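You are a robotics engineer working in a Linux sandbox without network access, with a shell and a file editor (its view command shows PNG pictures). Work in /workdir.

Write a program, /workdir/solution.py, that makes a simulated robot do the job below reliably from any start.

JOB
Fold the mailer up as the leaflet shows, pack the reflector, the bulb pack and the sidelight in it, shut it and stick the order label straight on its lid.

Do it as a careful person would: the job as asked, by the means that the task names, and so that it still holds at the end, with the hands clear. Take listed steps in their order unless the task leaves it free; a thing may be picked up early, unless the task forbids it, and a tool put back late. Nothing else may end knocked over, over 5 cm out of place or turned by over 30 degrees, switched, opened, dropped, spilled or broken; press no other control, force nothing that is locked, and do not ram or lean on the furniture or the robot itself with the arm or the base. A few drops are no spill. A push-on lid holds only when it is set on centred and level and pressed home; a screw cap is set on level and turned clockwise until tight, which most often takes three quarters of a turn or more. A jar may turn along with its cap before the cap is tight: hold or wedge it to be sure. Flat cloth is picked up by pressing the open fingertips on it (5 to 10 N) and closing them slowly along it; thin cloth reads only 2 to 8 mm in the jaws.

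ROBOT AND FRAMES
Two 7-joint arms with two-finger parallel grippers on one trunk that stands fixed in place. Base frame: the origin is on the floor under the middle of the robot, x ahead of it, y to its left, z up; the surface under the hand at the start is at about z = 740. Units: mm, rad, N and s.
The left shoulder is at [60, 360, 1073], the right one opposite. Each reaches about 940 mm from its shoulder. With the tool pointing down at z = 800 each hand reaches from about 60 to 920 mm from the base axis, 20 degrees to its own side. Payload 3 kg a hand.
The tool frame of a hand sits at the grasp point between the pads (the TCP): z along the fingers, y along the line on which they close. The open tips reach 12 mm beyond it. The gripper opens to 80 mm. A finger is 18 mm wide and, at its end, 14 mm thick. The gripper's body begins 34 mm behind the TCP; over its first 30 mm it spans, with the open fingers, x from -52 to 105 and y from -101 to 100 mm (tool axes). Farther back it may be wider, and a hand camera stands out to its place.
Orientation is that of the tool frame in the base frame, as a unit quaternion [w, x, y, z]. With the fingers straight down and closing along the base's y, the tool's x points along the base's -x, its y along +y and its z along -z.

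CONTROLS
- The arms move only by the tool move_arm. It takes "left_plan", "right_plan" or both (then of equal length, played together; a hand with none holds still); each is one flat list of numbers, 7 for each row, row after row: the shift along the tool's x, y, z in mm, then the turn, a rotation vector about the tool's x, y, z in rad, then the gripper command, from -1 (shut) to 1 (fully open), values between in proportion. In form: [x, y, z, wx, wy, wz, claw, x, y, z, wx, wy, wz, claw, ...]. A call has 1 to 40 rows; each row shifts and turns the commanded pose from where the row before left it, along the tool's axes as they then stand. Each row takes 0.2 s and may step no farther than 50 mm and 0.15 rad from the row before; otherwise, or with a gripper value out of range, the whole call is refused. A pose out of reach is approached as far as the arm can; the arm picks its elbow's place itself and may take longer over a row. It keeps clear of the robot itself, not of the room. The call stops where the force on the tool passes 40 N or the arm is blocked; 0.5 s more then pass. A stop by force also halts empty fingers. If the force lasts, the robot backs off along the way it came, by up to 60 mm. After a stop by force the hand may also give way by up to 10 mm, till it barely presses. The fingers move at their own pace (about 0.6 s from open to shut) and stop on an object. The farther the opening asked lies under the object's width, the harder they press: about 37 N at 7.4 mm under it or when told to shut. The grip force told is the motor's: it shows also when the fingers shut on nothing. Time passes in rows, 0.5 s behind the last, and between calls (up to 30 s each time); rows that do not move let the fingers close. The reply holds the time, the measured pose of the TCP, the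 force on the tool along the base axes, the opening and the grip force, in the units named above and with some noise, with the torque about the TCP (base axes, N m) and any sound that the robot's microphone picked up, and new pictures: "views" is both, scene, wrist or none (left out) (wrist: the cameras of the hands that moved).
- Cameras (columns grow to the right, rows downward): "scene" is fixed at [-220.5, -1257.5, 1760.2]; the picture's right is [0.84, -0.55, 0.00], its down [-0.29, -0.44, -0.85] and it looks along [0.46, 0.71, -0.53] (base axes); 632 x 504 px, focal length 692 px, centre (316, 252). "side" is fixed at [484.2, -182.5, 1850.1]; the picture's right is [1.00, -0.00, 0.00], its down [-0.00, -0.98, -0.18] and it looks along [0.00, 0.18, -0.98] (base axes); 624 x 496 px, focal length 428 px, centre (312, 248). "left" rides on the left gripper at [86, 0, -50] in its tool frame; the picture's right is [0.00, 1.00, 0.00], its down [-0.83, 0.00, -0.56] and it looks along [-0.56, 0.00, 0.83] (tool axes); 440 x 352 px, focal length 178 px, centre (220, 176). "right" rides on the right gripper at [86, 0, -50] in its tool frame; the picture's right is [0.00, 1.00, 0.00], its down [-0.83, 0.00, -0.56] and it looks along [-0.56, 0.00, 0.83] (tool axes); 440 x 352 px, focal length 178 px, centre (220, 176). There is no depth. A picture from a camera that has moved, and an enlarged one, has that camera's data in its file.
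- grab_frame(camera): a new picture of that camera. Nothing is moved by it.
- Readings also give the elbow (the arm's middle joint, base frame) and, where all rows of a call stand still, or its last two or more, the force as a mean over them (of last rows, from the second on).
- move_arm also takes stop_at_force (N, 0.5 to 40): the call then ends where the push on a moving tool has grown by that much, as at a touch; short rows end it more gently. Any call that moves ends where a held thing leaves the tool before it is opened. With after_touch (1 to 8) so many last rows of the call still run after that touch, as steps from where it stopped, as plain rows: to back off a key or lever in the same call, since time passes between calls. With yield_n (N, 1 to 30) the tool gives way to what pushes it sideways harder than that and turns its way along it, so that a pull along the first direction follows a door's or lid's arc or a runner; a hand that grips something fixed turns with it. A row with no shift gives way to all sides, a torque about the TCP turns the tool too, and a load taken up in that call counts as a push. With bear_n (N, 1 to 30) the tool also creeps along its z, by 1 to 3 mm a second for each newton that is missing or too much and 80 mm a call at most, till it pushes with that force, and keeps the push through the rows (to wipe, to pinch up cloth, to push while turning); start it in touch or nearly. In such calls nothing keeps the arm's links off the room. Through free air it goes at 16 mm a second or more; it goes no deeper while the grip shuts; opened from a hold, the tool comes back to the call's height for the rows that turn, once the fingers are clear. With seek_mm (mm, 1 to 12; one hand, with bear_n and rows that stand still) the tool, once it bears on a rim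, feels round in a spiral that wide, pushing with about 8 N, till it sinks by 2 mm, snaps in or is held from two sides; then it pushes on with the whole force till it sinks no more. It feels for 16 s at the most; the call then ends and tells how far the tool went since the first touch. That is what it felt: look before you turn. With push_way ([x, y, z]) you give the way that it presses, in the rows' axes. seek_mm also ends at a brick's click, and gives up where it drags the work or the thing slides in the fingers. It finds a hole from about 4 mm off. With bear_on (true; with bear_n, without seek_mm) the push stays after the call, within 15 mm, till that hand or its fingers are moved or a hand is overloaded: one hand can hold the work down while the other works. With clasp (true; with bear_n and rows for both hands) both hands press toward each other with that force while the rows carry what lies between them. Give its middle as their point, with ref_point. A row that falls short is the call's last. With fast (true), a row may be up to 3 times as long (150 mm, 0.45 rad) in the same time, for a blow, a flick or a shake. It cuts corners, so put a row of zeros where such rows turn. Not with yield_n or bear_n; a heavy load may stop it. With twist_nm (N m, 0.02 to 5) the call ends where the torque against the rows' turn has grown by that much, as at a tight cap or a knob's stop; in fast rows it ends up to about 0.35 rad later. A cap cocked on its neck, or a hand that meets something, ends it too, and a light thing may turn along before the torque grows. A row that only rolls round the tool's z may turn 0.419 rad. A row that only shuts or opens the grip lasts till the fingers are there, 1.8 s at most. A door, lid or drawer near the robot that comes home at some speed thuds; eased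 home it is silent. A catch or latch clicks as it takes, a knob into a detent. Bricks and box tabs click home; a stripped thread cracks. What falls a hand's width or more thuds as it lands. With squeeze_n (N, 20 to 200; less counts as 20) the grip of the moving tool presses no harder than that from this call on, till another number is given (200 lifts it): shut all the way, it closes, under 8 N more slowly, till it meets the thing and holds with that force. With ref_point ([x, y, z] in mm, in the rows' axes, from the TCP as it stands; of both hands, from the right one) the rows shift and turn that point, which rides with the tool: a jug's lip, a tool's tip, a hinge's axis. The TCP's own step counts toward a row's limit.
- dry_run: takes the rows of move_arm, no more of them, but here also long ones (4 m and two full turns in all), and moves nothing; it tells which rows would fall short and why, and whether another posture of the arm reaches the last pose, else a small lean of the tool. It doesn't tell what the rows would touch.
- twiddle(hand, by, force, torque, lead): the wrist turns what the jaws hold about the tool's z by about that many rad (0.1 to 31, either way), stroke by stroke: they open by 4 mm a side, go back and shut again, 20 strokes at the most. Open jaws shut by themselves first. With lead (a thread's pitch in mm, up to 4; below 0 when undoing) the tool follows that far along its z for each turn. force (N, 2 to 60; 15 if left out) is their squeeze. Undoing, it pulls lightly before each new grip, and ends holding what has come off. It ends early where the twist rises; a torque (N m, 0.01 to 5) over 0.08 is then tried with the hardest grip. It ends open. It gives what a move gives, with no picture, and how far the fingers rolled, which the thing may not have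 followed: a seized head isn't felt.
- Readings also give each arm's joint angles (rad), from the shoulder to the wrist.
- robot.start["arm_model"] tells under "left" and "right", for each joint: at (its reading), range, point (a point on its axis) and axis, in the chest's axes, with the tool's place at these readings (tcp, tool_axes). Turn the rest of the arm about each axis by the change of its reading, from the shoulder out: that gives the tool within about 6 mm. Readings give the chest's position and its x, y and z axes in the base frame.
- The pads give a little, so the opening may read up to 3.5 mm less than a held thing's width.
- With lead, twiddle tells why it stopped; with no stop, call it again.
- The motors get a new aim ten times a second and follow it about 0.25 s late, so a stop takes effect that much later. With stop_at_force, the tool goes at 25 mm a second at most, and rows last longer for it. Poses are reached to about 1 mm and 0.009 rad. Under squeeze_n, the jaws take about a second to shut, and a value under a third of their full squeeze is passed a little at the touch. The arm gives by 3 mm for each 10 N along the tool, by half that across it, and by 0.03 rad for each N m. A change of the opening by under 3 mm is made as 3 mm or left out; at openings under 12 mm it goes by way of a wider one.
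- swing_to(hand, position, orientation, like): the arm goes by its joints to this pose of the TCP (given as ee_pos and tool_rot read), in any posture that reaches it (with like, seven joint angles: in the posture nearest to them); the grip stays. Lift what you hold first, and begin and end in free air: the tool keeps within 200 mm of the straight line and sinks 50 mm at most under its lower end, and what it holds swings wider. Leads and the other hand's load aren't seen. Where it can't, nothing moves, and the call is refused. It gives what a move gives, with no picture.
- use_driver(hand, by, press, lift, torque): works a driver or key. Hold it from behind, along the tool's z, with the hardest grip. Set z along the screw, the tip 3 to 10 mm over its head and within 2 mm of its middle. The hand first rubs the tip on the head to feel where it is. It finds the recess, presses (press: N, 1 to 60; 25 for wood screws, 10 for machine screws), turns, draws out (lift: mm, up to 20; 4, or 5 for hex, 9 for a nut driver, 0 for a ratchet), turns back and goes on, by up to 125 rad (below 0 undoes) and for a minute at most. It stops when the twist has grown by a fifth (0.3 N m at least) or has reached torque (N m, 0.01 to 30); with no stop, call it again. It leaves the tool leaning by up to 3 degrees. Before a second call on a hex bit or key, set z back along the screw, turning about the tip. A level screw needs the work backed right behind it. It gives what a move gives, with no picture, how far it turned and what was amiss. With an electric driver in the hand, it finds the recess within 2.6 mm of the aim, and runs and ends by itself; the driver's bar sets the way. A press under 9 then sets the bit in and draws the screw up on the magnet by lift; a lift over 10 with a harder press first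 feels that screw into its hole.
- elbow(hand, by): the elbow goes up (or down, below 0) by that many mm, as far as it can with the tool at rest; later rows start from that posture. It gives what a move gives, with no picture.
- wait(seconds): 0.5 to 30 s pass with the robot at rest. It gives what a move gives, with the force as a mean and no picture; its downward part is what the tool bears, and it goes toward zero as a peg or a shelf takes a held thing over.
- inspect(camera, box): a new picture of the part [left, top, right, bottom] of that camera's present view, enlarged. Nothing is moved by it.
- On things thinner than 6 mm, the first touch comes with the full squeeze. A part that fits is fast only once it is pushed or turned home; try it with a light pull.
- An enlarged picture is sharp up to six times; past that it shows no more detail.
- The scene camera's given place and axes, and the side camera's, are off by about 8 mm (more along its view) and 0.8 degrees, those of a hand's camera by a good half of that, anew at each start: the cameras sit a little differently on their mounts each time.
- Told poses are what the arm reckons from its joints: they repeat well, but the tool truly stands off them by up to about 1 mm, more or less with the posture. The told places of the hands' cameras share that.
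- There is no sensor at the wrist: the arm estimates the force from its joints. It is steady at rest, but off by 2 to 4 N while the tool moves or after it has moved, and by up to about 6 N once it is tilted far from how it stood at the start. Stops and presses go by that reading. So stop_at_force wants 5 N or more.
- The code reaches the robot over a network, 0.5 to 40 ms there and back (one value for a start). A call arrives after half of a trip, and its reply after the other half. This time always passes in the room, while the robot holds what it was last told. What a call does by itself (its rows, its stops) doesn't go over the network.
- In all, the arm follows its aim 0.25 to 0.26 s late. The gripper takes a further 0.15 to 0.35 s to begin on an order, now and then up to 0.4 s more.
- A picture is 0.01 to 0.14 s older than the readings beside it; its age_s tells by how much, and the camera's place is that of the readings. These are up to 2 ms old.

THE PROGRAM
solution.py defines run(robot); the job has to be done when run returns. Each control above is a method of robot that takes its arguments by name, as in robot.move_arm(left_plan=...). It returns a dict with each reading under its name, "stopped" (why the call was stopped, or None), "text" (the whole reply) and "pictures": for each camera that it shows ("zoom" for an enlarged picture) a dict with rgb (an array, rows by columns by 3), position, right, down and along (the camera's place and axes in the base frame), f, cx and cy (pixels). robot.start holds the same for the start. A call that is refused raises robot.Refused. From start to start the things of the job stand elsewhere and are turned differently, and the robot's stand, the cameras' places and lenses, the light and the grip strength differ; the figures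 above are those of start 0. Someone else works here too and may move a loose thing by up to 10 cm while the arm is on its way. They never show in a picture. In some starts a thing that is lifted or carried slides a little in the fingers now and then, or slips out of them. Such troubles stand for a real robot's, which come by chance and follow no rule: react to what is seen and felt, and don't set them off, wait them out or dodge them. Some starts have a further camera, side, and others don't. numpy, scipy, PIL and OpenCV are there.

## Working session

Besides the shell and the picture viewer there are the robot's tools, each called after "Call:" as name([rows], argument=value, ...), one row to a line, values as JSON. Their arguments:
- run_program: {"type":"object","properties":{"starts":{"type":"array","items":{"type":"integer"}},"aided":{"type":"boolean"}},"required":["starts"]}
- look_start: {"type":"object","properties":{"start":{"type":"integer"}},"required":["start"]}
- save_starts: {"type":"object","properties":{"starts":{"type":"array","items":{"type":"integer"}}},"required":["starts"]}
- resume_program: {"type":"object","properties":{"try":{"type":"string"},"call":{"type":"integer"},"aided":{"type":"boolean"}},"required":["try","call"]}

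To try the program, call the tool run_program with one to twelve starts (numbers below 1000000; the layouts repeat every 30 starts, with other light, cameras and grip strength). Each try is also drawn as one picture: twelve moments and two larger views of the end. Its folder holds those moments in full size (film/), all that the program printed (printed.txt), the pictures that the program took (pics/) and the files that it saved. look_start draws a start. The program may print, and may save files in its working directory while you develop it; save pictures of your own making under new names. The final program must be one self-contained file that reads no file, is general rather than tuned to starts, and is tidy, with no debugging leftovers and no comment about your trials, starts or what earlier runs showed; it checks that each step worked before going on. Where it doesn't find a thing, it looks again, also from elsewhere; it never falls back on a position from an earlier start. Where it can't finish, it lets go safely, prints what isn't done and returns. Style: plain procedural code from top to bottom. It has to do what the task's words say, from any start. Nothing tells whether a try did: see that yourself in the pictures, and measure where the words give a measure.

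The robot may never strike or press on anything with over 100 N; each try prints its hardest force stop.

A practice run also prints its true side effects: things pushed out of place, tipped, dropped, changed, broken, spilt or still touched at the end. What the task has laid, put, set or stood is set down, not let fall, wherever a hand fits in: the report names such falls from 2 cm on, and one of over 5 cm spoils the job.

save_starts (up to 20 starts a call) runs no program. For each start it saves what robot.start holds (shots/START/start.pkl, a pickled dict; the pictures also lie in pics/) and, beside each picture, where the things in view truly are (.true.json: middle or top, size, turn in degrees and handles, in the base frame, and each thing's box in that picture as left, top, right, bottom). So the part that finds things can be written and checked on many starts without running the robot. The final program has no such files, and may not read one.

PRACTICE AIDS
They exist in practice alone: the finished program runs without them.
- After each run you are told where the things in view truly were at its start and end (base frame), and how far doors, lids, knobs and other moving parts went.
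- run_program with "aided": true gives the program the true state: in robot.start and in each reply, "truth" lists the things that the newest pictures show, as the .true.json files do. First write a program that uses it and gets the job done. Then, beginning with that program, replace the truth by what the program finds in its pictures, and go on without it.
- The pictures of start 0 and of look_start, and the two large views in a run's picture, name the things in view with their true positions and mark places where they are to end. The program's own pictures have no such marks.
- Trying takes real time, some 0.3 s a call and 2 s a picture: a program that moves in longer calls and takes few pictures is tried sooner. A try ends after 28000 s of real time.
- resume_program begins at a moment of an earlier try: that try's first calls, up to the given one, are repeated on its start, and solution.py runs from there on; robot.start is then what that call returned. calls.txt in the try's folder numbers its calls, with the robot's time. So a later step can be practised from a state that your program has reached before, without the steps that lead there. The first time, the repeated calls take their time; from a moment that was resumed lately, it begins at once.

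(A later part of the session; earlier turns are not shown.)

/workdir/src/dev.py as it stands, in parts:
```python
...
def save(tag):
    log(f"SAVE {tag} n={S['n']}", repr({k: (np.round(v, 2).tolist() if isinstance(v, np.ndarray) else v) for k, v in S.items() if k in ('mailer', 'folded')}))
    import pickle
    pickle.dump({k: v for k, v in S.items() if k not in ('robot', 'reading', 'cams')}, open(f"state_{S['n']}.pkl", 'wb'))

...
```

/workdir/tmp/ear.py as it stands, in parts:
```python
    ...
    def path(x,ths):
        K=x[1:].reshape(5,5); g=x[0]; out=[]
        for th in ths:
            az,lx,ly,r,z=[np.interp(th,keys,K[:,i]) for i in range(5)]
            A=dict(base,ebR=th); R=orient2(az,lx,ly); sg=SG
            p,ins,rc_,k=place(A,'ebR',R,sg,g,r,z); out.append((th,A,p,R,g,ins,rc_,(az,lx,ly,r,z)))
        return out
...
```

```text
truly, parts that move: mailer left front ear turns from 90 (shut) to 0 (open) degrees: -0 at the start, -21.1 to 155.5 on the way, 89.6 at the end; mailer left outer wall turns from 90 (shut) to 0 (open) degrees: -0 at the start, -0 to 90.5 on the way, 89.6 at the end; mailer left wall top turns from 90 (shut) to 0 (open) degrees: -0 at the start, -0.3 to 97.7 on the way, 90.8 at the end; mailer front wall turns from 90 (shut) to 0 (open) degrees: 0 at the start, 0 to 144.1 on the way, 89.4 at the end; mailer left inner wall turns from 90 (shut) to 0 (open) degrees: -0 at the start, -0 to 111.4 on the way, 88.5 at the end; mailer left back ear turns from 90 (shut) to 0 (open) degrees: 0 at the start, -7.6 to 138 on the way, 89.5 at the end; mailer back wall turns from 90 (shut) to 0 (open) degrees: -0 at the start, -0 to 139.9 on the way, 91 at the end; mailer right front ear turns from 90 (shut) to 0 (open) degrees: -0 at the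 start, -21.1 to 154.2 on the way, 89.4 at the end
Done: finding the things
Done: making room
Done: the front wall
Done: the back wall
Done: the right ears
Done: the left ears
Done: the left side wall
Done: the right side wall
Done: packing the reflector
Done: packing the bulb pack
Done: packing the sidelight
Done: the left wing
Done: the right wing
Done: shutting the lid
Done: the label

start 94: the program ran to its end; ended at 898 s after 415 calls; force stops 0; side effects: none; picture: runs/106_start94/film.png
truly, at the start (base frame, mm): mailer middle [472.0, 40.0, 741.0], turned -111.0 degrees; reflector middle [532.0, 387.0, 748.0], turned 16.0 degrees; mailer inside top [475.0, 39.0, 743.0], turned -111.0 degrees; bulb pack middle [744.0, 193.0, 748.0], turned 160.0 degrees; sidelight middle [409.0, 261.0, 748.0], turned 97.0 degrees; order label middle [445.0, -419.0, 816.0], turned -70.0 degrees; mailer tuck flap middle [697.0, -48.0, 741.0], turned to -0.0 degrees (shut 90.0, open 0.0); mailer right lid wing middle [588.0, -113.0, 741.0], turned to 0.0 degrees (shut 90.0, open 0.0); mailer lid middle [625.0, -20.0, 741.0], turned to -0.0 degrees (shut 90.0, open 0.0); mailer left inner wall middle [541.0, 216.0, 741.0], turned to -0.0 degrees (shut 90.0, open 0.0); mailer left wall top middle [528.0, 184.0, 741.0], turned to -0.0 degrees (shut 90.0, open 0.0); mailer left front ear middle [435.0, 170.0, 741.0], turned to -0.0 degrees (shut 90.0, open 0.0); mailer right back ear middle [508.0, -90.0, 741.0], turned to 0.0 degrees (shut 90.0, open 0.0); mailer left outer wall middle [516.0, 152.0, 741.0], turned to -0.0 degrees (shut 90.0, open 0.0); mailer back wall middle [549.0, 10.0, 741.0], turned to -0.0 degrees (shut 90.0, open 0.0);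 mailer left lid wing middle [661.0, 73.0, 741.0], turned to 0.0 degrees (shut 90.0, open 0.0)
truly, at the end (base frame, mm): mailer middle [494.0, 57.0, 741.0], turned -90.0 degrees; mailer inside top [498.0, 57.0, 743.0], turned -90.0 degrees; bulb pack middle [500.0, 19.0, 751.0], turned -179.0 degrees; sidelight middle [499.0, 64.0, 751.0], turned 179.0 degrees; order label middle [494.0, 36.0, 804.0], turned -89.0 degrees; label feeder middle [496.0, -400.0, 777.0], turned -70.0 degrees; mailer left wall top middle [493.0, 143.0, 804.0], turned to 94.8 degrees (shut 90.0, open 0.0); mailer right wall top middle [494.0, -28.0, 804.0], turned to 94.5 degrees (shut 90.0, open 0.0); mailer left outer wall middle [493.0, 146.0, 773.0], turned to 89.6 degrees (shut 90.0, open 0.0); mailer right outer wall middle [494.0, -31.0, 773.0], turned to 89.6 degrees (shut 90.0, open 0.0); mailer left front ear middle [464.0, 142.0, 772.0], turned to 89.5 degrees (shut 90.0, open 0.0); mailer left lid wing middle [495.0, 133.0, 779.0], turned to 92.3 degrees (shut 90.0, open 0.0); mailer right lid wing middle [496.0, -20.0, 779.0], turned to 89.0 degrees (shut 90.0, open 0.0); mailer left inner wall middle [493.0, 139.0, 773.0], turned to 84.6 degrees (shut 90.0, open 0.0); mailer left back ear middle [521.0, 143.0, 771.0], turned to 89.5 degrees (shut 90.0, open 0.0); mailer right front ear middle [465.0, -28.0, 772.0], turned to 89.5 degrees (shut 90.0, open 0.0)
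truly, parts that move: mailer tuck flap turns from 90 (shut) to 0 (open) degrees: -0 at the start, -0 to 118.6 on the way, 88.1 at the end; mailer right lid wing turns from 90 (shut) to 0 (open) degrees: 0 at the start, 0 to 151.2 on the way, 89 at the end; mailer lid turns from 90 (shut) to 0 (open) degrees: -0 at the start, -0.6 to 91.5 on the way, 91.5 at the end; mailer left inner wall turns from 90 (shut) to 0 (open) degrees: -0 at the start, -0 to 109.8 on the way, 84.6 at the end; mailer left wall top turns from 90 (shut) to 0 (open) degrees: -0 at the start, -0.3 to 97.4 on the way, 94.8 at the end; mailer left front ear turns from 90 (shut) to 0 (open) degrees: -0 at the start, -19.5 to 158.1 on the way, 89.5 at the end; mailer right back ear turns from 90 (shut) to 0 (open) degrees: 0 at the start, -4 to 139.2 on the way, 89.5 at the end; mailer left outer wall turns from 90 (shut) to 0 (open) degrees: -0 at the start, -0.3 to 90.5 on the way, 89.6 at the end
Done: finding the things
Done: making room
Done: the front wall
Done: the back wall
Done: the right ears
Done: the left ears
Done: the left side wall
Done: the right side wall
Done: packing the reflector
Done: packing the bulb pack
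Done: packing the sidelight
Done: the left wing
Done: the right wing
Done: shutting the lid
Done: the label

start 96: the program ran to its end; ended at 924 s after 434 calls; force stops 0; side effects: none; picture: runs/106_start96/film.png
truly, at the start (base frame, mm): mailer middle [423.0, -80.0, 741.0], turned -105.0 degrees; reflector middle [368.0, 369.0, 748.0], turned 151.0 degrees; mailer inside top [427.0, -81.0, 743.0], turned -105.0 degrees; bulb pack middle [605.0, 141.0, 748.0], turned -56.0 degrees; sidelight middle [350.0, 199.0, 748.0], turned 51.0 degrees; order label middle [562.0, -411.0, 816.0], turned -88.0 degrees; mailer left inner wall middle [471.0, 103.0, 741.0], turned to -0.0 degrees (shut 90.0, open 0.0); mailer right back ear middle [474.0, -204.0, 741.0], turned to 0.0 degrees (shut 90.0, open 0.0); mailer back wall middle [503.0, -101.0, 741.0], turned to -0.0 degrees (shut 90.0, open 0.0); mailer right lid wing middle [556.0, -218.0, 741.0], turned to 0.0 degrees (shut 90.0, open 0.0); mailer lid middle [582.0, -122.0, 741.0], turned to -0.0 degrees (shut 90.0, open 0.0); mailer left wall top middle [463.0, 70.0, 741.0], turned to -0.0 degrees (shut 90.0, open 0.0); mailer right outer wall middle [392.0, -196.0, 741.0], turned to -0.0 degrees (shut 90.0, open 0.0); mailer tuck flap middle [657.0, -141.0, 741.0], turned to -0.0 degrees (shut 90.0, open 0.0); mailer right wall top middle [383.0, -229.0, 741.0], turned to -0.0 degrees (shut 90.0, open 0.0); mailer left outer wall middle [454.0, 36.0, 741.0], turned to -0.0 degrees (shut 90.0, open 0.0)
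truly, at the end (base frame, mm): mailer middle [494.0, 38.0, 741.0], turned -90.0 degrees; reflector middle [498.0, 83.0, 751.0], turned 179.0 degrees; mailer inside top [498.0, 38.0, 743.0], turned -90.0 degrees; bulb pack middle [503.0, 0.0, 751.0], turned 1.0 degrees; sidelight middle [501.0, 44.0, 751.0], turned -1.0 degrees; order label middle [496.0, 17.0, 804.0], turned -89.0 degrees; label feeder middle [616.0, -408.0, 777.0], turned -88.0 degrees; mailer right wall top middle [495.0, -47.0, 804.0], turned to 94.0 degrees (shut 90.0, open 0.0); mailer left wall top middle [494.0, 123.0, 804.0], turned to 94.3 degrees (shut 90.0, open 0.0); mailer right outer wall middle [495.0, -51.0, 773.0], turned to 89.6 degrees (shut 90.0, open 0.0); mailer left outer wall middle [494.0, 126.0, 773.0], turned to 89.6 degrees (shut 90.0, open 0.0); mailer right lid wing middle [497.0, -39.0, 779.0], turned to 89.0 degrees (shut 90.0, open 0.0); mailer right front ear middle [466.0, -47.0, 772.0], turned to 89.4 degrees (shut 90.0, open 0.0); mailer right inner wall middle [495.0, -43.0, 773.0], turned to 85.4 degrees (shut 90.0, open 0.0); mailer left front ear middle [464.0, 123.0, 772.0], turned to 89.4 degrees (shut 90.0, open 0.0); mailer left lid wing middle [495.0, 114.0, 779.0], turned to 92.0 degrees (shut 90.0, open 0.0)
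truly, parts that move: mailer left inner wall turns from 90 (shut) to 0 (open) degrees: -0 at the start, -0 to 119.1 on the way, 85 at the end; mailer right back ear turns from 90 (shut) to 0 (open) degrees: 0 at the start, -6.8 to 137.5 on the way, 89.5 at the end; mailer back wall turns from 90 (shut) to 0 (open) degrees: -0 at the start, -0 to 139.5 on the way, 91.1 at the end; mailer right lid wing turns from 90 (shut) to 0 (open) degrees: 0 at the start, 0 to 150.5 on the way, 89 at the end; mailer lid turns from 90 (shut) to 0 (open) degrees: -0 at the start, -2 to 91.5 on the way, 91.5 at the end; mailer left wall top turns from 90 (shut) to 0 (open) degrees: -0 at the start, -0.4 to 98.5 on the way, 94.3 at the end; mailer right outer wall turns from 90 (shut) to 0 (open) degrees: -0 at the start, -0 to 90.4 on the way, 89.6 at the end; mailer tuck flap turns from 90 (shut) to 0 (open) degrees: -0 at the start, -0 to 118 on the way, 88.1 at the end
Done: finding the things
Done: making room
Done: the front wall
Done: the back wall
Done: the right ears
Done: the left ears
Done: the left side wall
Done: the right side wall
Done: packing the reflector
Done: packing the bulb pack
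Done: packing the sidelight
Done: the left wing
Done: the right wing
Done: shutting the lid
Done: the label

start 97: the program ran to its end; ended at 964 s after 441 calls; force stops 0; side effects: none; picture: runs/106_start97/film.png
truly, at the start (base frame, mm): mailer middle [556.0, -207.0, 741.0], turned 131.0 degrees; reflector middle [318.0, 173.0, 748.0], turned 85.0 degrees; mailer inside top [553.0, -210.0, 743.0], turned 131.0 degrees; bulb pack middle [328.0, 13.0, 748.0], turned -46.0 degrees; sidelight middle [500.0, 117.0, 748.0], turned -110.0 degrees; order label middle [421.0, -600.0, 816.0], turned -77.0 degrees; leaflet middle [810.0, -76.0, 873.0], turned -85.0 degrees; mailer right front ear middle [547.0, -73.0, 741.0], turned to -0.0 degrees (shut 90.0, open 0.0); mailer front wall middle [618.0, -153.0, 741.0], turned to 0.0 degrees (shut 90.0, open 0.0); mailer lid middle [432.0, -315.0, 741.0], turned to -0.0 degrees (shut 90.0, open 0.0); mailer right outer wall middle [477.0, -117.0, 741.0], turned to -0.0 degrees (shut 90.0, open 0.0); mailer right wall top middle [454.0, -90.0, 741.0], turned to -0.0 degrees (shut 90.0, open 0.0); mailer left lid wing middle [498.0, -391.0, 741.0], turned to 0.0 degrees (shut 90.0, open 0.0); mailer back wall middle [493.0, -262.0, 741.0], turned to -0.0 degrees (shut 90.0, open 0.0); mailer tuck flap middle [373.0, -366.0, 741.0], turned to -0.0 degrees (shut 90.0, open 0.0); mailer right inner wall middle [432.0, -65.0, 741.0], turned to -0.0 degrees (shut 90.0, open 0.0)
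truly, at the end (base frame, mm): mailer middle [501.0, 6.0, 741.0], turned -88.0 degrees; reflector middle [504.0, 52.0, 751.0], turned -178.0 degrees; mailer inside top [505.0, 7.0, 743.0], turned -88.0 degrees; bulb pack middle [511.0, -30.0, 751.0], turned 3.0 degrees; sidelight middle [508.0, 14.0, 751.0], turned 1.0 degrees; order label middle [504.0, -14.0, 804.0], turned -87.0 degrees; mailer left wall top middle [498.0, 92.0, 804.0], turned to 94.8 degrees (shut 90.0, open 0.0); mailer right wall top middle [504.0, -79.0, 804.0], turned to 93.8 degrees (shut 90.0, open 0.0); label feeder middle [474.0, -588.0, 777.0], turned -77.0 degrees; mailer left outer wall middle [498.0, 95.0, 773.0], turned to 89.6 degrees (shut 90.0, open 0.0); mailer right outer wall middle [504.0, -82.0, 773.0], turned to 89.6 degrees (shut 90.0, open 0.0); mailer right front ear middle [475.0, -80.0, 772.0], turned to 89.4 degrees (shut 90.0, open 0.0); mailer right lid wing middle [506.0, -71.0, 780.0], turned to 89.0 degrees (shut 90.0, open 0.0); mailer left back ear middle [526.0, 93.0, 771.0], turned to 89.5 degrees (shut 90.0, open 0.0); mailer left front ear middle [469.0, 90.0, 772.0], turned to 89.4 degrees (shut 90.0, open 0.0); mailer left inner wall middle [498.0, 88.0, 773.0], turned to 84.5 degrees (shut 90.0, open 0.0)
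truly, parts that move: mailer right front ear turns from 90 (shut) to 0 (open) degrees: -0 at the start, -21 to 156.3 on the way, 89.4 at the end; mailer front wall turns from 90 (shut) to 0 (open) degrees: 0 at the start, 0 to 144 on the way, 89.7 at the end; mailer lid turns from 90 (shut) to 0 (open) degrees: -0 at the start, -0 to 91.5 on the way, 91.5 at the end; mailer right outer wall turns from 90 (shut) to 0 (open) degrees: -0 at the start, -0 to 90.4 on the way, 89.6 at the end; mailer right wall top turns from 90 (shut) to 0 (open) degrees: -0 at the start, -0 to 98.3 on the way, 93.8 at the end; mailer left lid wing turns from 90 (shut) to 0 (open) degrees: 0 at the start, 0 to 163 on the way, 94.4 at the end; mailer back wall turns from 90 (shut) to 0 (open) degrees: -0 at the start, -0 to 139.5 on the way, 90.7 at the end; mailer tuck flap turns from 90 (shut) to 0 (open) degrees: -0 at the start, -0.1 to 111 on the way, 88.1 at the end
Done: finding the things
Done: making room
Done: the front wall
Done: the back wall
Done: the right ears
Done: the left ears
Done: the left side wall
Done: the right side wall
Done: packing the reflector
Done: packing the bulb pack
Done: packing the sidelight
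Done: the left wing
Done: the right wing
Done: shutting the lid
Done: the label

start 98: the program ran to its end; ended at 843 s after 394 calls; force stops 1, the hardest at 40 N; side effects: none; picture: runs/106_start98/film.png
truly, at the start (base frame, mm): mailer middle [462.0, -143.0, 741.0], turned -53.0 degrees; reflector middle [416.0, 139.0, 748.0], turned -143.0 degrees; mailer inside top [465.0, -140.0, 743.0], turned -53.0 degrees; bulb pack middle [541.0, 307.0, 748.0], turned 119.0 degrees; sidelight middle [646.0, 122.0, 748.0], turned -149.0 degrees; order label middle [429.0, -435.0, 816.0], turned -97.0 degrees; mailer right front ear middle [462.0, -278.0, 741.0], turned to -0.0 degrees (shut 90.0, open 0.0); mailer right outer wall middle [534.0, -239.0, 741.0], turned to -0.0 degrees (shut 90.0, open 0.0); mailer right wall top middle [555.0, -267.0, 741.0], turned to -0.0 degrees (shut 90.0, open 0.0); mailer front wall middle [396.0, -193.0, 741.0], turned to 0.0 degrees (shut 90.0, open 0.0); mailer right inner wall middle [576.0, -294.0, 741.0], turned to -0.0 degrees (shut 90.0, open 0.0); label feeder middle [483.0, -442.0, 777.0], turned -97.0 degrees; mailer right back ear middle [592.0, -180.0, 741.0], turned to 0.0 degrees (shut 90.0, open 0.0); mailer back wall middle [528.0, -93.0, 741.0], turned to -0.0 degrees (shut 90.0, open 0.0); mailer tuck flap middle [655.0, 3.0, 741.0], turned to -0.0 degrees (shut 90.0, open 0.0); mailer left front ear middle [332.0, -106.0, 741.0], turned to -0.0 degrees (shut 90.0, open 0.0)
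truly, at the end (base frame, mm): mailer middle [499.0, 13.0, 741.0], turned -89.0 degrees; reflector middle [502.0, 59.0, 751.0], turned 180.0 degrees; mailer inside top [503.0, 14.0, 743.0], turned -89.0 degrees; bulb pack middle [506.0, -24.0, 751.0], turned -179.0 degrees; sidelight middle [504.0, 21.0, 751.0], turned 180.0 degrees; order label middle [499.0, -8.0, 804.0], turned -89.0 degrees; label feeder middle [483.0, -441.0, 777.0], turned -97.0 degrees; mailer left wall top middle [498.0, 99.0, 804.0], turned to 94.8 degrees (shut 90.0, open 0.0); mailer right wall top middle [501.0, -72.0, 804.0], turned to 91.4 degrees (shut 90.0, open 0.0); mailer left outer wall middle [498.0, 102.0, 773.0], turned to 89.6 degrees (shut 90.0, open 0.0); mailer right outer wall middle [501.0, -75.0, 773.0], turned to 89.6 degrees (shut 90.0, open 0.0); mailer right lid wing middle [502.0, -64.0, 779.0], turned to 89.0 degrees (shut 90.0, open 0.0); mailer left front ear middle [469.0, 98.0, 772.0], turned to 89.5 degrees (shut 90.0, open 0.0); mailer left inner wall middle [498.0, 95.0, 773.0], turned to 84.5 degrees (shut 90.0, open 0.0); mailer left lid wing middle [500.0, 89.0, 779.0], turned to 94.0 degrees (shut 90.0, open 0.0); mailer right inner wall middle [501.0, -68.0, 774.0], turned to 88.0 degrees (shut 90.0, open 0.0)
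truly, parts that move: mailer right front ear turns from 90 (shut) to 0 (open) degrees: -0 at the start, -19.6 to 154.8 on the way, 89.4 at the end; mailer right outer wall turns from 90 (shut) to 0 (open) degrees: -0 at the start, -0 to 90.4 on the way, 89.6 at the end; mailer right wall top turns from 90 (shut) to 0 (open) degrees: -0 at the start, -0 to 98.3 on the way, 91.4 at the end; mailer front wall turns from 90 (shut) to 0 (open) degrees: 0 at the start, 0 to 143.5 on the way, 89.5 at the end; mailer right inner wall turns from 90 (shut) to 0 (open) degrees: -0 at the start, -0 to 112.5 on the way, 88 at the end; mailer right back ear turns from 90 (shut) to 0 (open) degrees: 0 at the start, -3.1 to 137.8 on the way, 89.5 at the end; mailer back wall turns from 90 (shut) to 0 (open) degrees: -0 at the start, -0 to 136.8 on the way, 90.9 at the end; mailer tuck flap turns from 90 (shut) to 0 (open) degrees: -0 at the start, -0.1 to 112.1 on the way, 88.1 at the end
Done: finding the things
Done: making room
Done: the front wall
Done: the back wall
Done: the right ears
Done: the left ears
Done: the left side wall
Done: the right side wall
Done: packing the reflector
Done: packing the bulb pack
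Done: packing the sidelight
Done: the left wing
Done: the right wing
Done: shutting the lid
Done: the label

start 99: the program ran to its end; ended at 924 s after 428 calls; force stops 1, the hardest at 40 N; side effects: none; picture: runs/106_start99/film.png
truly, at the start (base frame, mm): mailer middle [402.0, -63.0, 741.0], turned -112.0 degrees; reflector middle [281.0, 283.0, 748.0], turned -68.0 degrees; mailer inside top [406.0, -64.0, 743.0], turned -112.0 degrees; bulb pack middle [515.0, 328.0, 748.0], turned -128.0 degrees; sidelight middle [400.0, 285.0, 748.0], turned 153.0 degrees; order label middle [424.0, -430.0, 816.0], turned -84.0 degrees; mailer lid middle [554.0, -126.0, 741.0], turned to -0.0 degrees (shut 90.0, open 0.0); mailer back wall middle [479.0, -95.0, 741.0], turned to -0.0 degrees (shut 90.0, open 0.0); mailer right lid wing middle [516.0, -218.0, 741.0], turned to 0.0 degrees (shut 90.0, open 0.0); mailer right back ear middle [436.0, -193.0, 741.0], turned to 0.0 degrees (shut 90.0, open 0.0); mailer left inner wall middle [474.0, 112.0, 741.0], turned to -0.0 degrees (shut 90.0, open 0.0); mailer tuck flap middle [626.0, -155.0, 741.0], turned to -0.0 degrees (shut 90.0, open 0.0); mailer left lid wing middle [592.0, -33.0, 741.0], turned to 0.0 degrees (shut 90.0, open 0.0); mailer left wall top middle [461.0, 80.0, 741.0], turned to -0.0 degrees (shut 90.0, open 0.0); mailer right outer wall middle [356.0, -174.0, 741.0], turned to -0.0 degrees (shut 90.0, open 0.0); mailer left back ear middle [518.0, 5.0, 741.0], turned to 0.0 degrees (shut 90.0, open 0.0)
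truly, at the end (base frame, mm): mailer middle [502.0, 28.0, 741.0], turned -88.0 degrees; reflector middle [505.0, 73.0, 751.0], turned -178.0 degrees; mailer inside top [506.0, 28.0, 743.0], turned -88.0 degrees; bulb pack middle [510.0, -10.0, 751.0], turned -178.0 degrees; sidelight middle [510.0, 35.0, 751.0], turned -180.0 degrees; order label middle [502.0, 6.0, 804.0], turned -88.0 degrees; label feeder middle [478.0, -425.0, 777.0], turned -84.0 degrees; mailer right wall top middle [505.0, -58.0, 805.0], turned to 90.0 degrees (shut 90.0, open 0.0); mailer left wall top middle [499.0, 113.0, 804.0], turned to 91.8 degrees (shut 90.0, open 0.0); mailer right outer wall middle [505.0, -61.0, 773.0], turned to 89.6 degrees (shut 90.0, open 0.0); mailer left outer wall middle [499.0, 116.0, 773.0], turned to 89.6 degrees (shut 90.0, open 0.0); mailer right front ear middle [476.0, -58.0, 772.0], turned to 89.4 degrees (shut 90.0, open 0.0); mailer right lid wing middle [506.0, -50.0, 779.0], turned to 89.0 degrees (shut 90.0, open 0.0); mailer left front ear middle [470.0, 112.0, 772.0], turned to 89.4 degrees (shut 90.0, open 0.0); mailer right inner wall middle [505.0, -54.0, 774.0], turned to 89.3 degrees (shut 90.0, open 0.0); mailer left lid wing middle [501.0, 104.0, 779.0], turned to 92.3 degrees (shut 90.0, open 0.0)
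truly, parts that move: mailer lid turns from 90 (shut) to 0 (open) degrees: -0 at the start, -0 to 91.5 on the way, 91.5 at the end; mailer back wall turns from 90 (shut) to 0 (open) degrees: -0 at the start, -0 to 138.4 on the way, 91 at the end; mailer right lid wing turns from 90 (shut) to 0 (open) degrees: 0 at the start, -1.5 to 150.6 on the way, 89 at the end; mailer right back ear turns from 90 (shut) to 0 (open) degrees: 0 at the start, -5.5 to 138 on the way, 89.5 at the end; mailer left inner wall turns from 90 (shut) to 0 (open) degrees: -0 at the start, -0 to 111.3 on the way, 87.6 at the end; mailer tuck flap turns from 90 (shut) to 0 (open) degrees: -0 at the start, -0 to 111.9 on the way, 88.1 at the end; mailer left lid wing turns from 90 (shut) to 0 (open) degrees: 0 at the start, 0 to 161 on the way, 92.3 at the end; mailer left wall top turns from 90 (shut) to 0 (open) degrees: -0 at the start, -0.4 to 97.7 on the way, 91.8 at the end
Done: finding the things
Done: making room
Done: the front wall
Done: the back wall
Done: the right ears
Done: the left ears
Done: the left side wall
Done: the right side wall
Done: packing the reflector
Done: packing the bulb pack
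Done: packing the sidelight
Done: the left wing
Done: the right wing
Done: shutting the lid
Done: the label

start 100: the program ran to its end; ended at 919 s after 430 calls; force stops 0; side effects: none; picture: runs/106_start100/film.png
truly, at the start (base frame, mm): mailer middle [499.0, -79.0, 741.0], turned 115.0 degrees; reflector middle [481.0, 268.0, 748.0], turned 170.0 degrees; mailer inside top [496.0, -81.0, 743.0], turned 115.0 degrees; bulb pack middle [581.0, 217.0, 748.0], turned 112.0 degrees; sidelight middle [326.0, 194.0, 748.0], turned 75.0 degrees; order label middle [470.0, -412.0, 816.0], turned -118.0 degrees; mailer right front ear middle [528.0, 53.0, 741.0], turned to -0.0 degrees (shut 90.0, open 0.0); mailer right inner wall middle [419.0, 92.0, 741.0], turned to -0.0 degrees (shut 90.0, open 0.0); mailer right wall top middle [434.0, 61.0, 741.0], turned to -0.0 degrees (shut 90.0, open 0.0); mailer right outer wall middle [449.0, 30.0, 741.0], turned to -0.0 degrees (shut 90.0, open 0.0); mailer left wall top middle [565.0, -219.0, 741.0], turned to -0.0 degrees (shut 90.0, open 0.0); mailer left inner wall middle [579.0, -250.0, 741.0], turned to -0.0 degrees (shut 90.0, open 0.0); mailer left outer wall middle [550.0, -188.0, 741.0], turned to -0.0 degrees (shut 90.0, open 0.0); mailer left front ear middle [619.0, -142.0, 741.0], turned to -0.0 degrees (shut 90.0, open 0.0); mailer front wall middle [574.0, -44.0, 741.0], turned to 0.0 degrees (shut 90.0, open 0.0); mailer left back ear middle [471.0, -211.0, 741.0], turned to 0.0 degrees (shut 90.0, open 0.0)
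truly, at the end (base frame, mm): mailer middle [499.0, 43.0, 741.0], turned -88.0 degrees; mailer inside top [503.0, 43.0, 743.0], turned -88.0 degrees; sidelight middle [506.0, 50.0, 751.0], turned -179.0 degrees; order label middle [500.0, 23.0, 804.0], turned -87.0 degrees; label feeder middle [518.0, -437.0, 777.0], turned -118.0 degrees; mailer right wall top middle [503.0, -42.0, 804.0], turned to 91.4 degrees (shut 90.0, open 0.0); mailer left wall top middle [495.0, 128.0, 804.0], turned to 94.8 degrees (shut 90.0, open 0.0); mailer right outer wall middle [503.0, -46.0, 773.0], turned to 89.6 degrees (shut 90.0, open 0.0); mailer left outer wall middle [495.0, 131.0, 773.0], turned to 89.6 degrees (shut 90.0, open 0.0); mailer right front ear middle [474.0, -44.0, 772.0], turned to 89.4 degrees (shut 90.0, open 0.0); mailer right lid wing middle [504.0, -34.0, 779.0], turned to 89.0 degrees (shut 90.0, open 0.0); mailer left lid wing middle [497.0, 119.0, 779.0], turned to 91.7 degrees (shut 90.0, open 0.0); mailer right inner wall middle [503.0, -39.0, 774.0], turned to 88.0 degrees (shut 90.0, open 0.0); mailer left back ear middle [524.0, 129.0, 771.0], turned to 89.5 degrees (shut 90.0, open 0.0); mailer left inner wall middle [496.0, 124.0, 773.0], turned to 84.5 degrees (shut 90.0, open 0.0); mailer left front ear middle [466.0, 127.0, 772.0], turned to 89.4 degrees (shut 90.0, open 0.0)
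truly, parts that move: mailer right front ear turns from 90 (shut) to 0 (open) degrees: -0 at the start, -21.3 to 154 on the way, 89.4 at the end; mailer right inner wall turns from 90 (shut) to 0 (open) degrees: -0 at the start, -0 to 112.4 on the way, 88 at the end; mailer right wall top turns from 90 (shut) to 0 (open) degrees: -0 at the start, -0 to 98.9 on the way, 91.4 at the end; mailer right outer wall turns from 90 (shut) to 0 (open) degrees: -0 at the start, -0 to 90.4 on the way, 89.6 at the end; mailer left wall top turns from 90 (shut) to 0 (open) degrees: -0 at the start, -0.4 to 98.1 on the way, 94.8 at the end; mailer left inner wall turns from 90 (shut) to 0 (open) degrees: -0 at the start, -0 to 114.2 on the way, 84.5 at the end; mailer left outer wall turns from 90 (shut) to 0 (open) degrees: -0 at the start, -1.1 to 90.5 on the way, 89.6 at the end; mailer left front ear turns from 90 (shut) to 0 (open) degrees: -0 at the start, -21.3 to 155.9 on the way, 89.4 at the end
Done: finding the things
Done: making room
Done: the front wall
Done: the back wall
Done: the right ears
Done: the left ears
Done: the left side wall
Done: the right side wall
Done: packing the reflector
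Done: packing the bulb pack
Done: packing the sidelight
Done: the left wing
Done: the right wing
Done: shutting the lid
Done: the label

start 101: the program ran to its end; ended at 909 s after 437 calls; force stops 0; side effects: none; picture: runs/106_start101/film.png
truly, at the start (base frame, mm): mailer middle [488.0, -59.0, 741.0], turned 74.0 degrees; reflector middle [361.0, 186.0, 748.0], turned 77.0 degrees; mailer inside top [485.0, -58.0, 743.0], turned 74.0 degrees; bulb pack middle [634.0, 265.0, 748.0], turned -27.0 degrees; sidelight middle [492.0, 321.0, 748.0], turned -120.0 degrees; order label middle [534.0, -407.0, 816.0], turned -114.0 degrees; mailer right inner wall middle [541.0, 122.0, 741.0], turned to -0.0 degrees (shut 90.0, open 0.0); mailer right wall top middle [531.0, 90.0, 741.0], turned to -0.0 degrees (shut 90.0, open 0.0); mailer right outer wall middle [522.0, 56.0, 741.0], turned to -0.0 degrees (shut 90.0, open 0.0); mailer left front ear middle [537.0, -185.0, 741.0], turned to -0.0 degrees (shut 90.0, open 0.0); mailer right back ear middle [440.0, 67.0, 741.0], turned to 0.0 degrees (shut 90.0, open 0.0); mailer front wall middle [568.0, -82.0, 741.0], turned to 0.0 degrees (shut 90.0, open 0.0); mailer right front ear middle [597.0, 22.0, 741.0], turned to -0.0 degrees (shut 90.0, open 0.0); mailer left outer wall middle [455.0, -174.0, 741.0], turned to -0.0 degrees (shut 90.0, open 0.0); mailer left wall top middle [445.0, -208.0, 741.0], turned to -0.0 degrees (shut 90.0, open 0.0); mailer right lid wing middle [358.0, 83.0, 741.0], turned to 0.0 degrees (shut 90.0, open 0.0)
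truly, at the end (base frame, mm): mailer middle [491.0, 43.0, 741.0], turned -87.0 degrees; reflector middle [493.0, 89.0, 751.0], turned -178.0 degrees; mailer inside top [495.0, 44.0, 743.0], turned -87.0 degrees; bulb pack middle [500.0, 6.0, 751.0], turned 3.0 degrees; sidelight middle [497.0, 50.0, 751.0], turned -179.0 degrees; order label middle [491.0, 22.0, 804.0], turned -87.0 degrees; label feeder middle [583.0, -429.0, 777.0], turned -114.0 degrees; mailer left wall top middle [487.0, 129.0, 804.0], turned to 94.9 degrees (shut 90.0, open 0.0); mailer right wall top middle [495.0, -42.0, 804.0], turned to 92.9 degrees (shut 90.0, open 0.0); mailer left outer wall middle [486.0, 132.0, 773.0], turned to 89.6 degrees (shut 90.0, open 0.0); mailer right outer wall middle [495.0, -45.0, 773.0], turned to 89.6 degrees (shut 90.0, open 0.0); mailer right front ear middle [465.0, -43.0, 772.0], turned to 89.4 degrees (shut 90.0, open 0.0); mailer left back ear middle [515.0, 130.0, 771.0], turned to 89.5 degrees (shut 90.0, open 0.0); mailer right lid wing middle [496.0, -34.0, 779.0], turned to 89.0 degrees (shut 90.0, open 0.0); mailer left lid wing middle [489.0, 120.0, 779.0], turned to 92.2 degrees (shut 90.0, open 0.0); mailer right inner wall middle [494.0, -38.0, 774.0], turned to 86.4 degrees (shut 90.0, open 0.0)
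truly, parts that move: mailer right inner wall turns from 90 (shut) to 0 (open) degrees: -0 at the start, -0 to 115.9 on the way, 86.4 at the end; mailer right wall top turns from 90 (shut) to 0 (open) degrees: -0 at the start, -0 to 98.3 on the way, 92.9 at the end; mailer right outer wall turns from 90 (shut) to 0 (open) degrees: -0 at the start, -0 to 90.4 on the way, 89.6 at the end; mailer left front ear turns from 90 (shut) to 0 (open) degrees: -0 at the start, -18.6 to 156.6 on the way, 89.4 at the end; mailer right back ear turns from 90 (shut) to 0 (open) degrees: 0 at the start, -9.6 to 138.8 on the way, 89.5 at the end; mailer front wall turns from 90 (shut) to 0 (open) degrees: 0 at the start, 0 to 143.1 on the way, 89.3 at the end; mailer right front ear turns from 90 (shut) to 0 (open) degrees: -0 at the start, -18.6 to 154 on the way, 89.4 at the end; mailer left outer wall turns from 90 (shut) to 0 (open) degrees: -0 at the start, -3.6 to 90.5 on the way, 89.6 at the end
Done: finding the things
Done: making room
Done: the front wall
Done: the back wall
Done: the right ears
Done: the left ears
Done: the left side wall
Done: the right side wall
Done: packing the reflector
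Done: packing the bulb pack
Done: packing the sidelight
Done: the left wing
Done: the right wing
Done: shutting the lid
Done: the label
```

```bash
cd /workdir && python3 - <<'E'
import glob, re, json, numpy as np
from PIL import Image, ImageDraw
import sys; sys.path.insert(0,'/workdir'); import solution as M
def col(f):
    a=np.array(Image.open(f).convert('RGB')).astype(float)[:226]; r,g,b=np.moveaxis(a,-1,0)
    return ((r>1.7*g)&(r>90)&(g<1.25*b)).sum(), ((b>1.7*r)&(b>80)).sum()
tiles=[]
for d in sorted(glob.glob('/workdir/runs/106_start*'),key=lambda d:int(d.split('start')[1])):
    L=sorted(glob.glob(d+'/pics/*_left.png'))
    # the left camera's look after the last good was put in: the 7th from the end
    for f,box in ((L[-7],(40,20,400,260)),(L[-1],(0,60,300,260))):
        im=Image.open(f).convert('RGB').crop(box).resize((330,220)); ImageDraw.Draw(im).text((3,3),d.split('_')[-1]+' '+f[-12:-9],fill='yellow'); tiles.append(im)
W=Image.new('RGB',(330*5,880))
for k,t in enumerate(tiles):
    s,e=divmod(k,2); W.paste(t,(330*(s%5),220*(2*(s//5)+e)))
W.save('/workdir/tmp/m.png')
E
for f in runs/09[4-8]_start*/log.txt; do awk -v d=$(basename $(dirname $f)) '/^STAGE/{st=$0} /passed its limit at 4/{ if ($1!=last) print d, "after", st, "|", substr($0,1,62), ($0 ~ /left hand/ ? "LEFT" : "RIGHT"); last=$1}' $f; done | sed 's/STAGE //; s/ True//' | awk -F'|' '{print $1}' | sed 's/^[^ ]* //' | sort | uniq -c
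```

```text
      4 after making room 
      2 after the front wall 
      8 after the right side wall 
```

View /workdir/tmp/m.png

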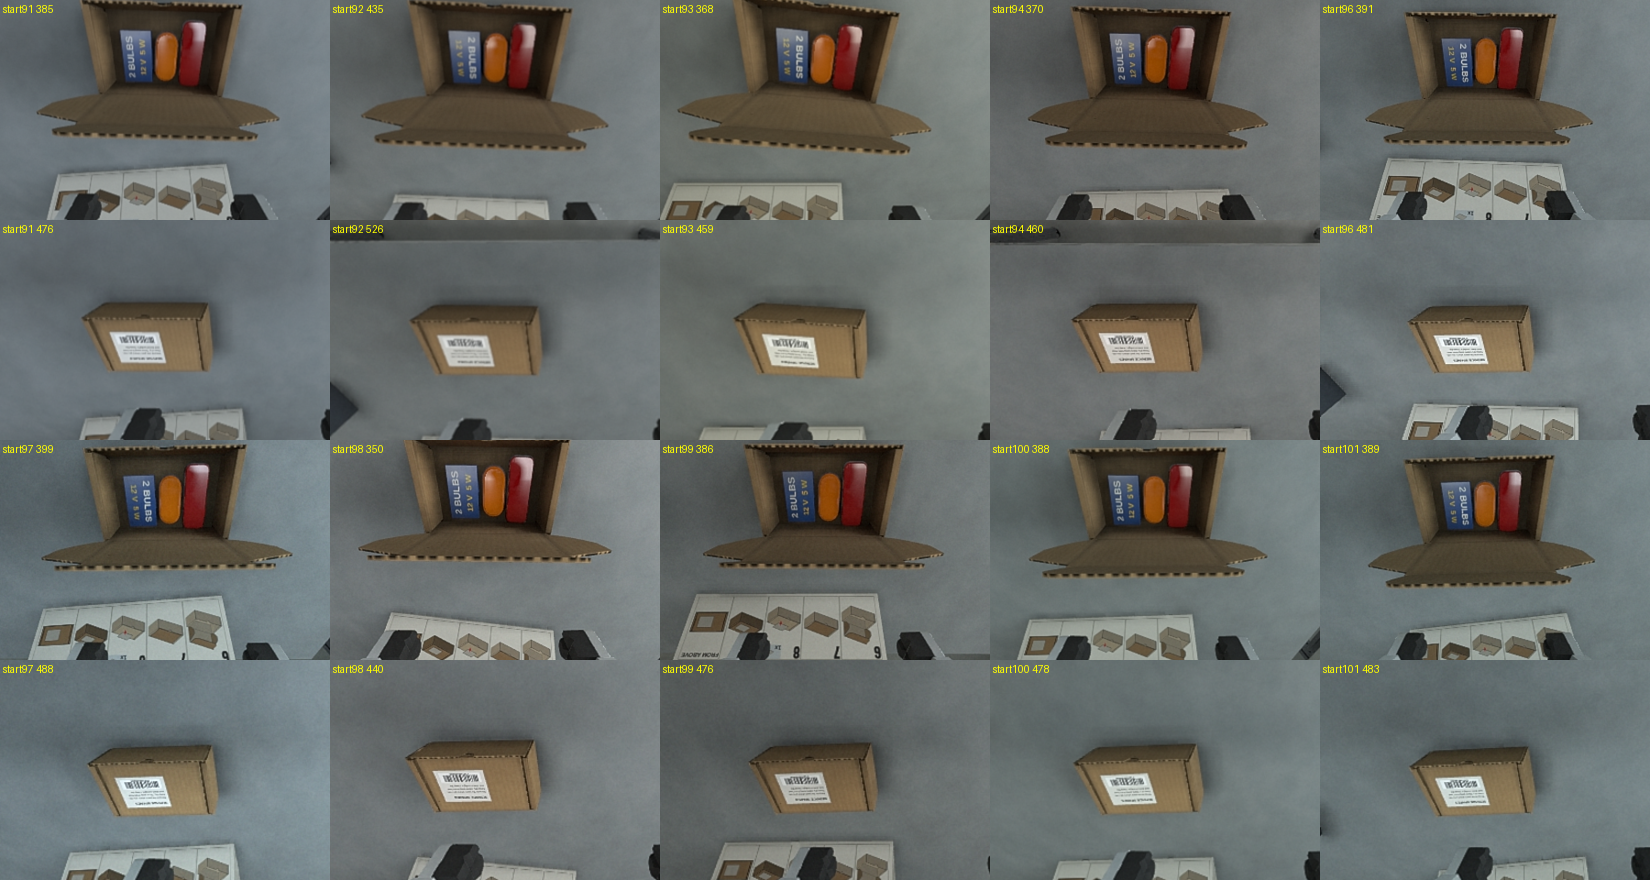

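```bash
cd /workdir && cmp solution.py runs/106_start101/solution.py && cmp solution.py runs/105_start75/solution.py && echo same && grep -nE "DEV|open\(|pickle|truth|log\('" solution.py; wc -l solution.py
```

```text
same
1500 solution.py
```

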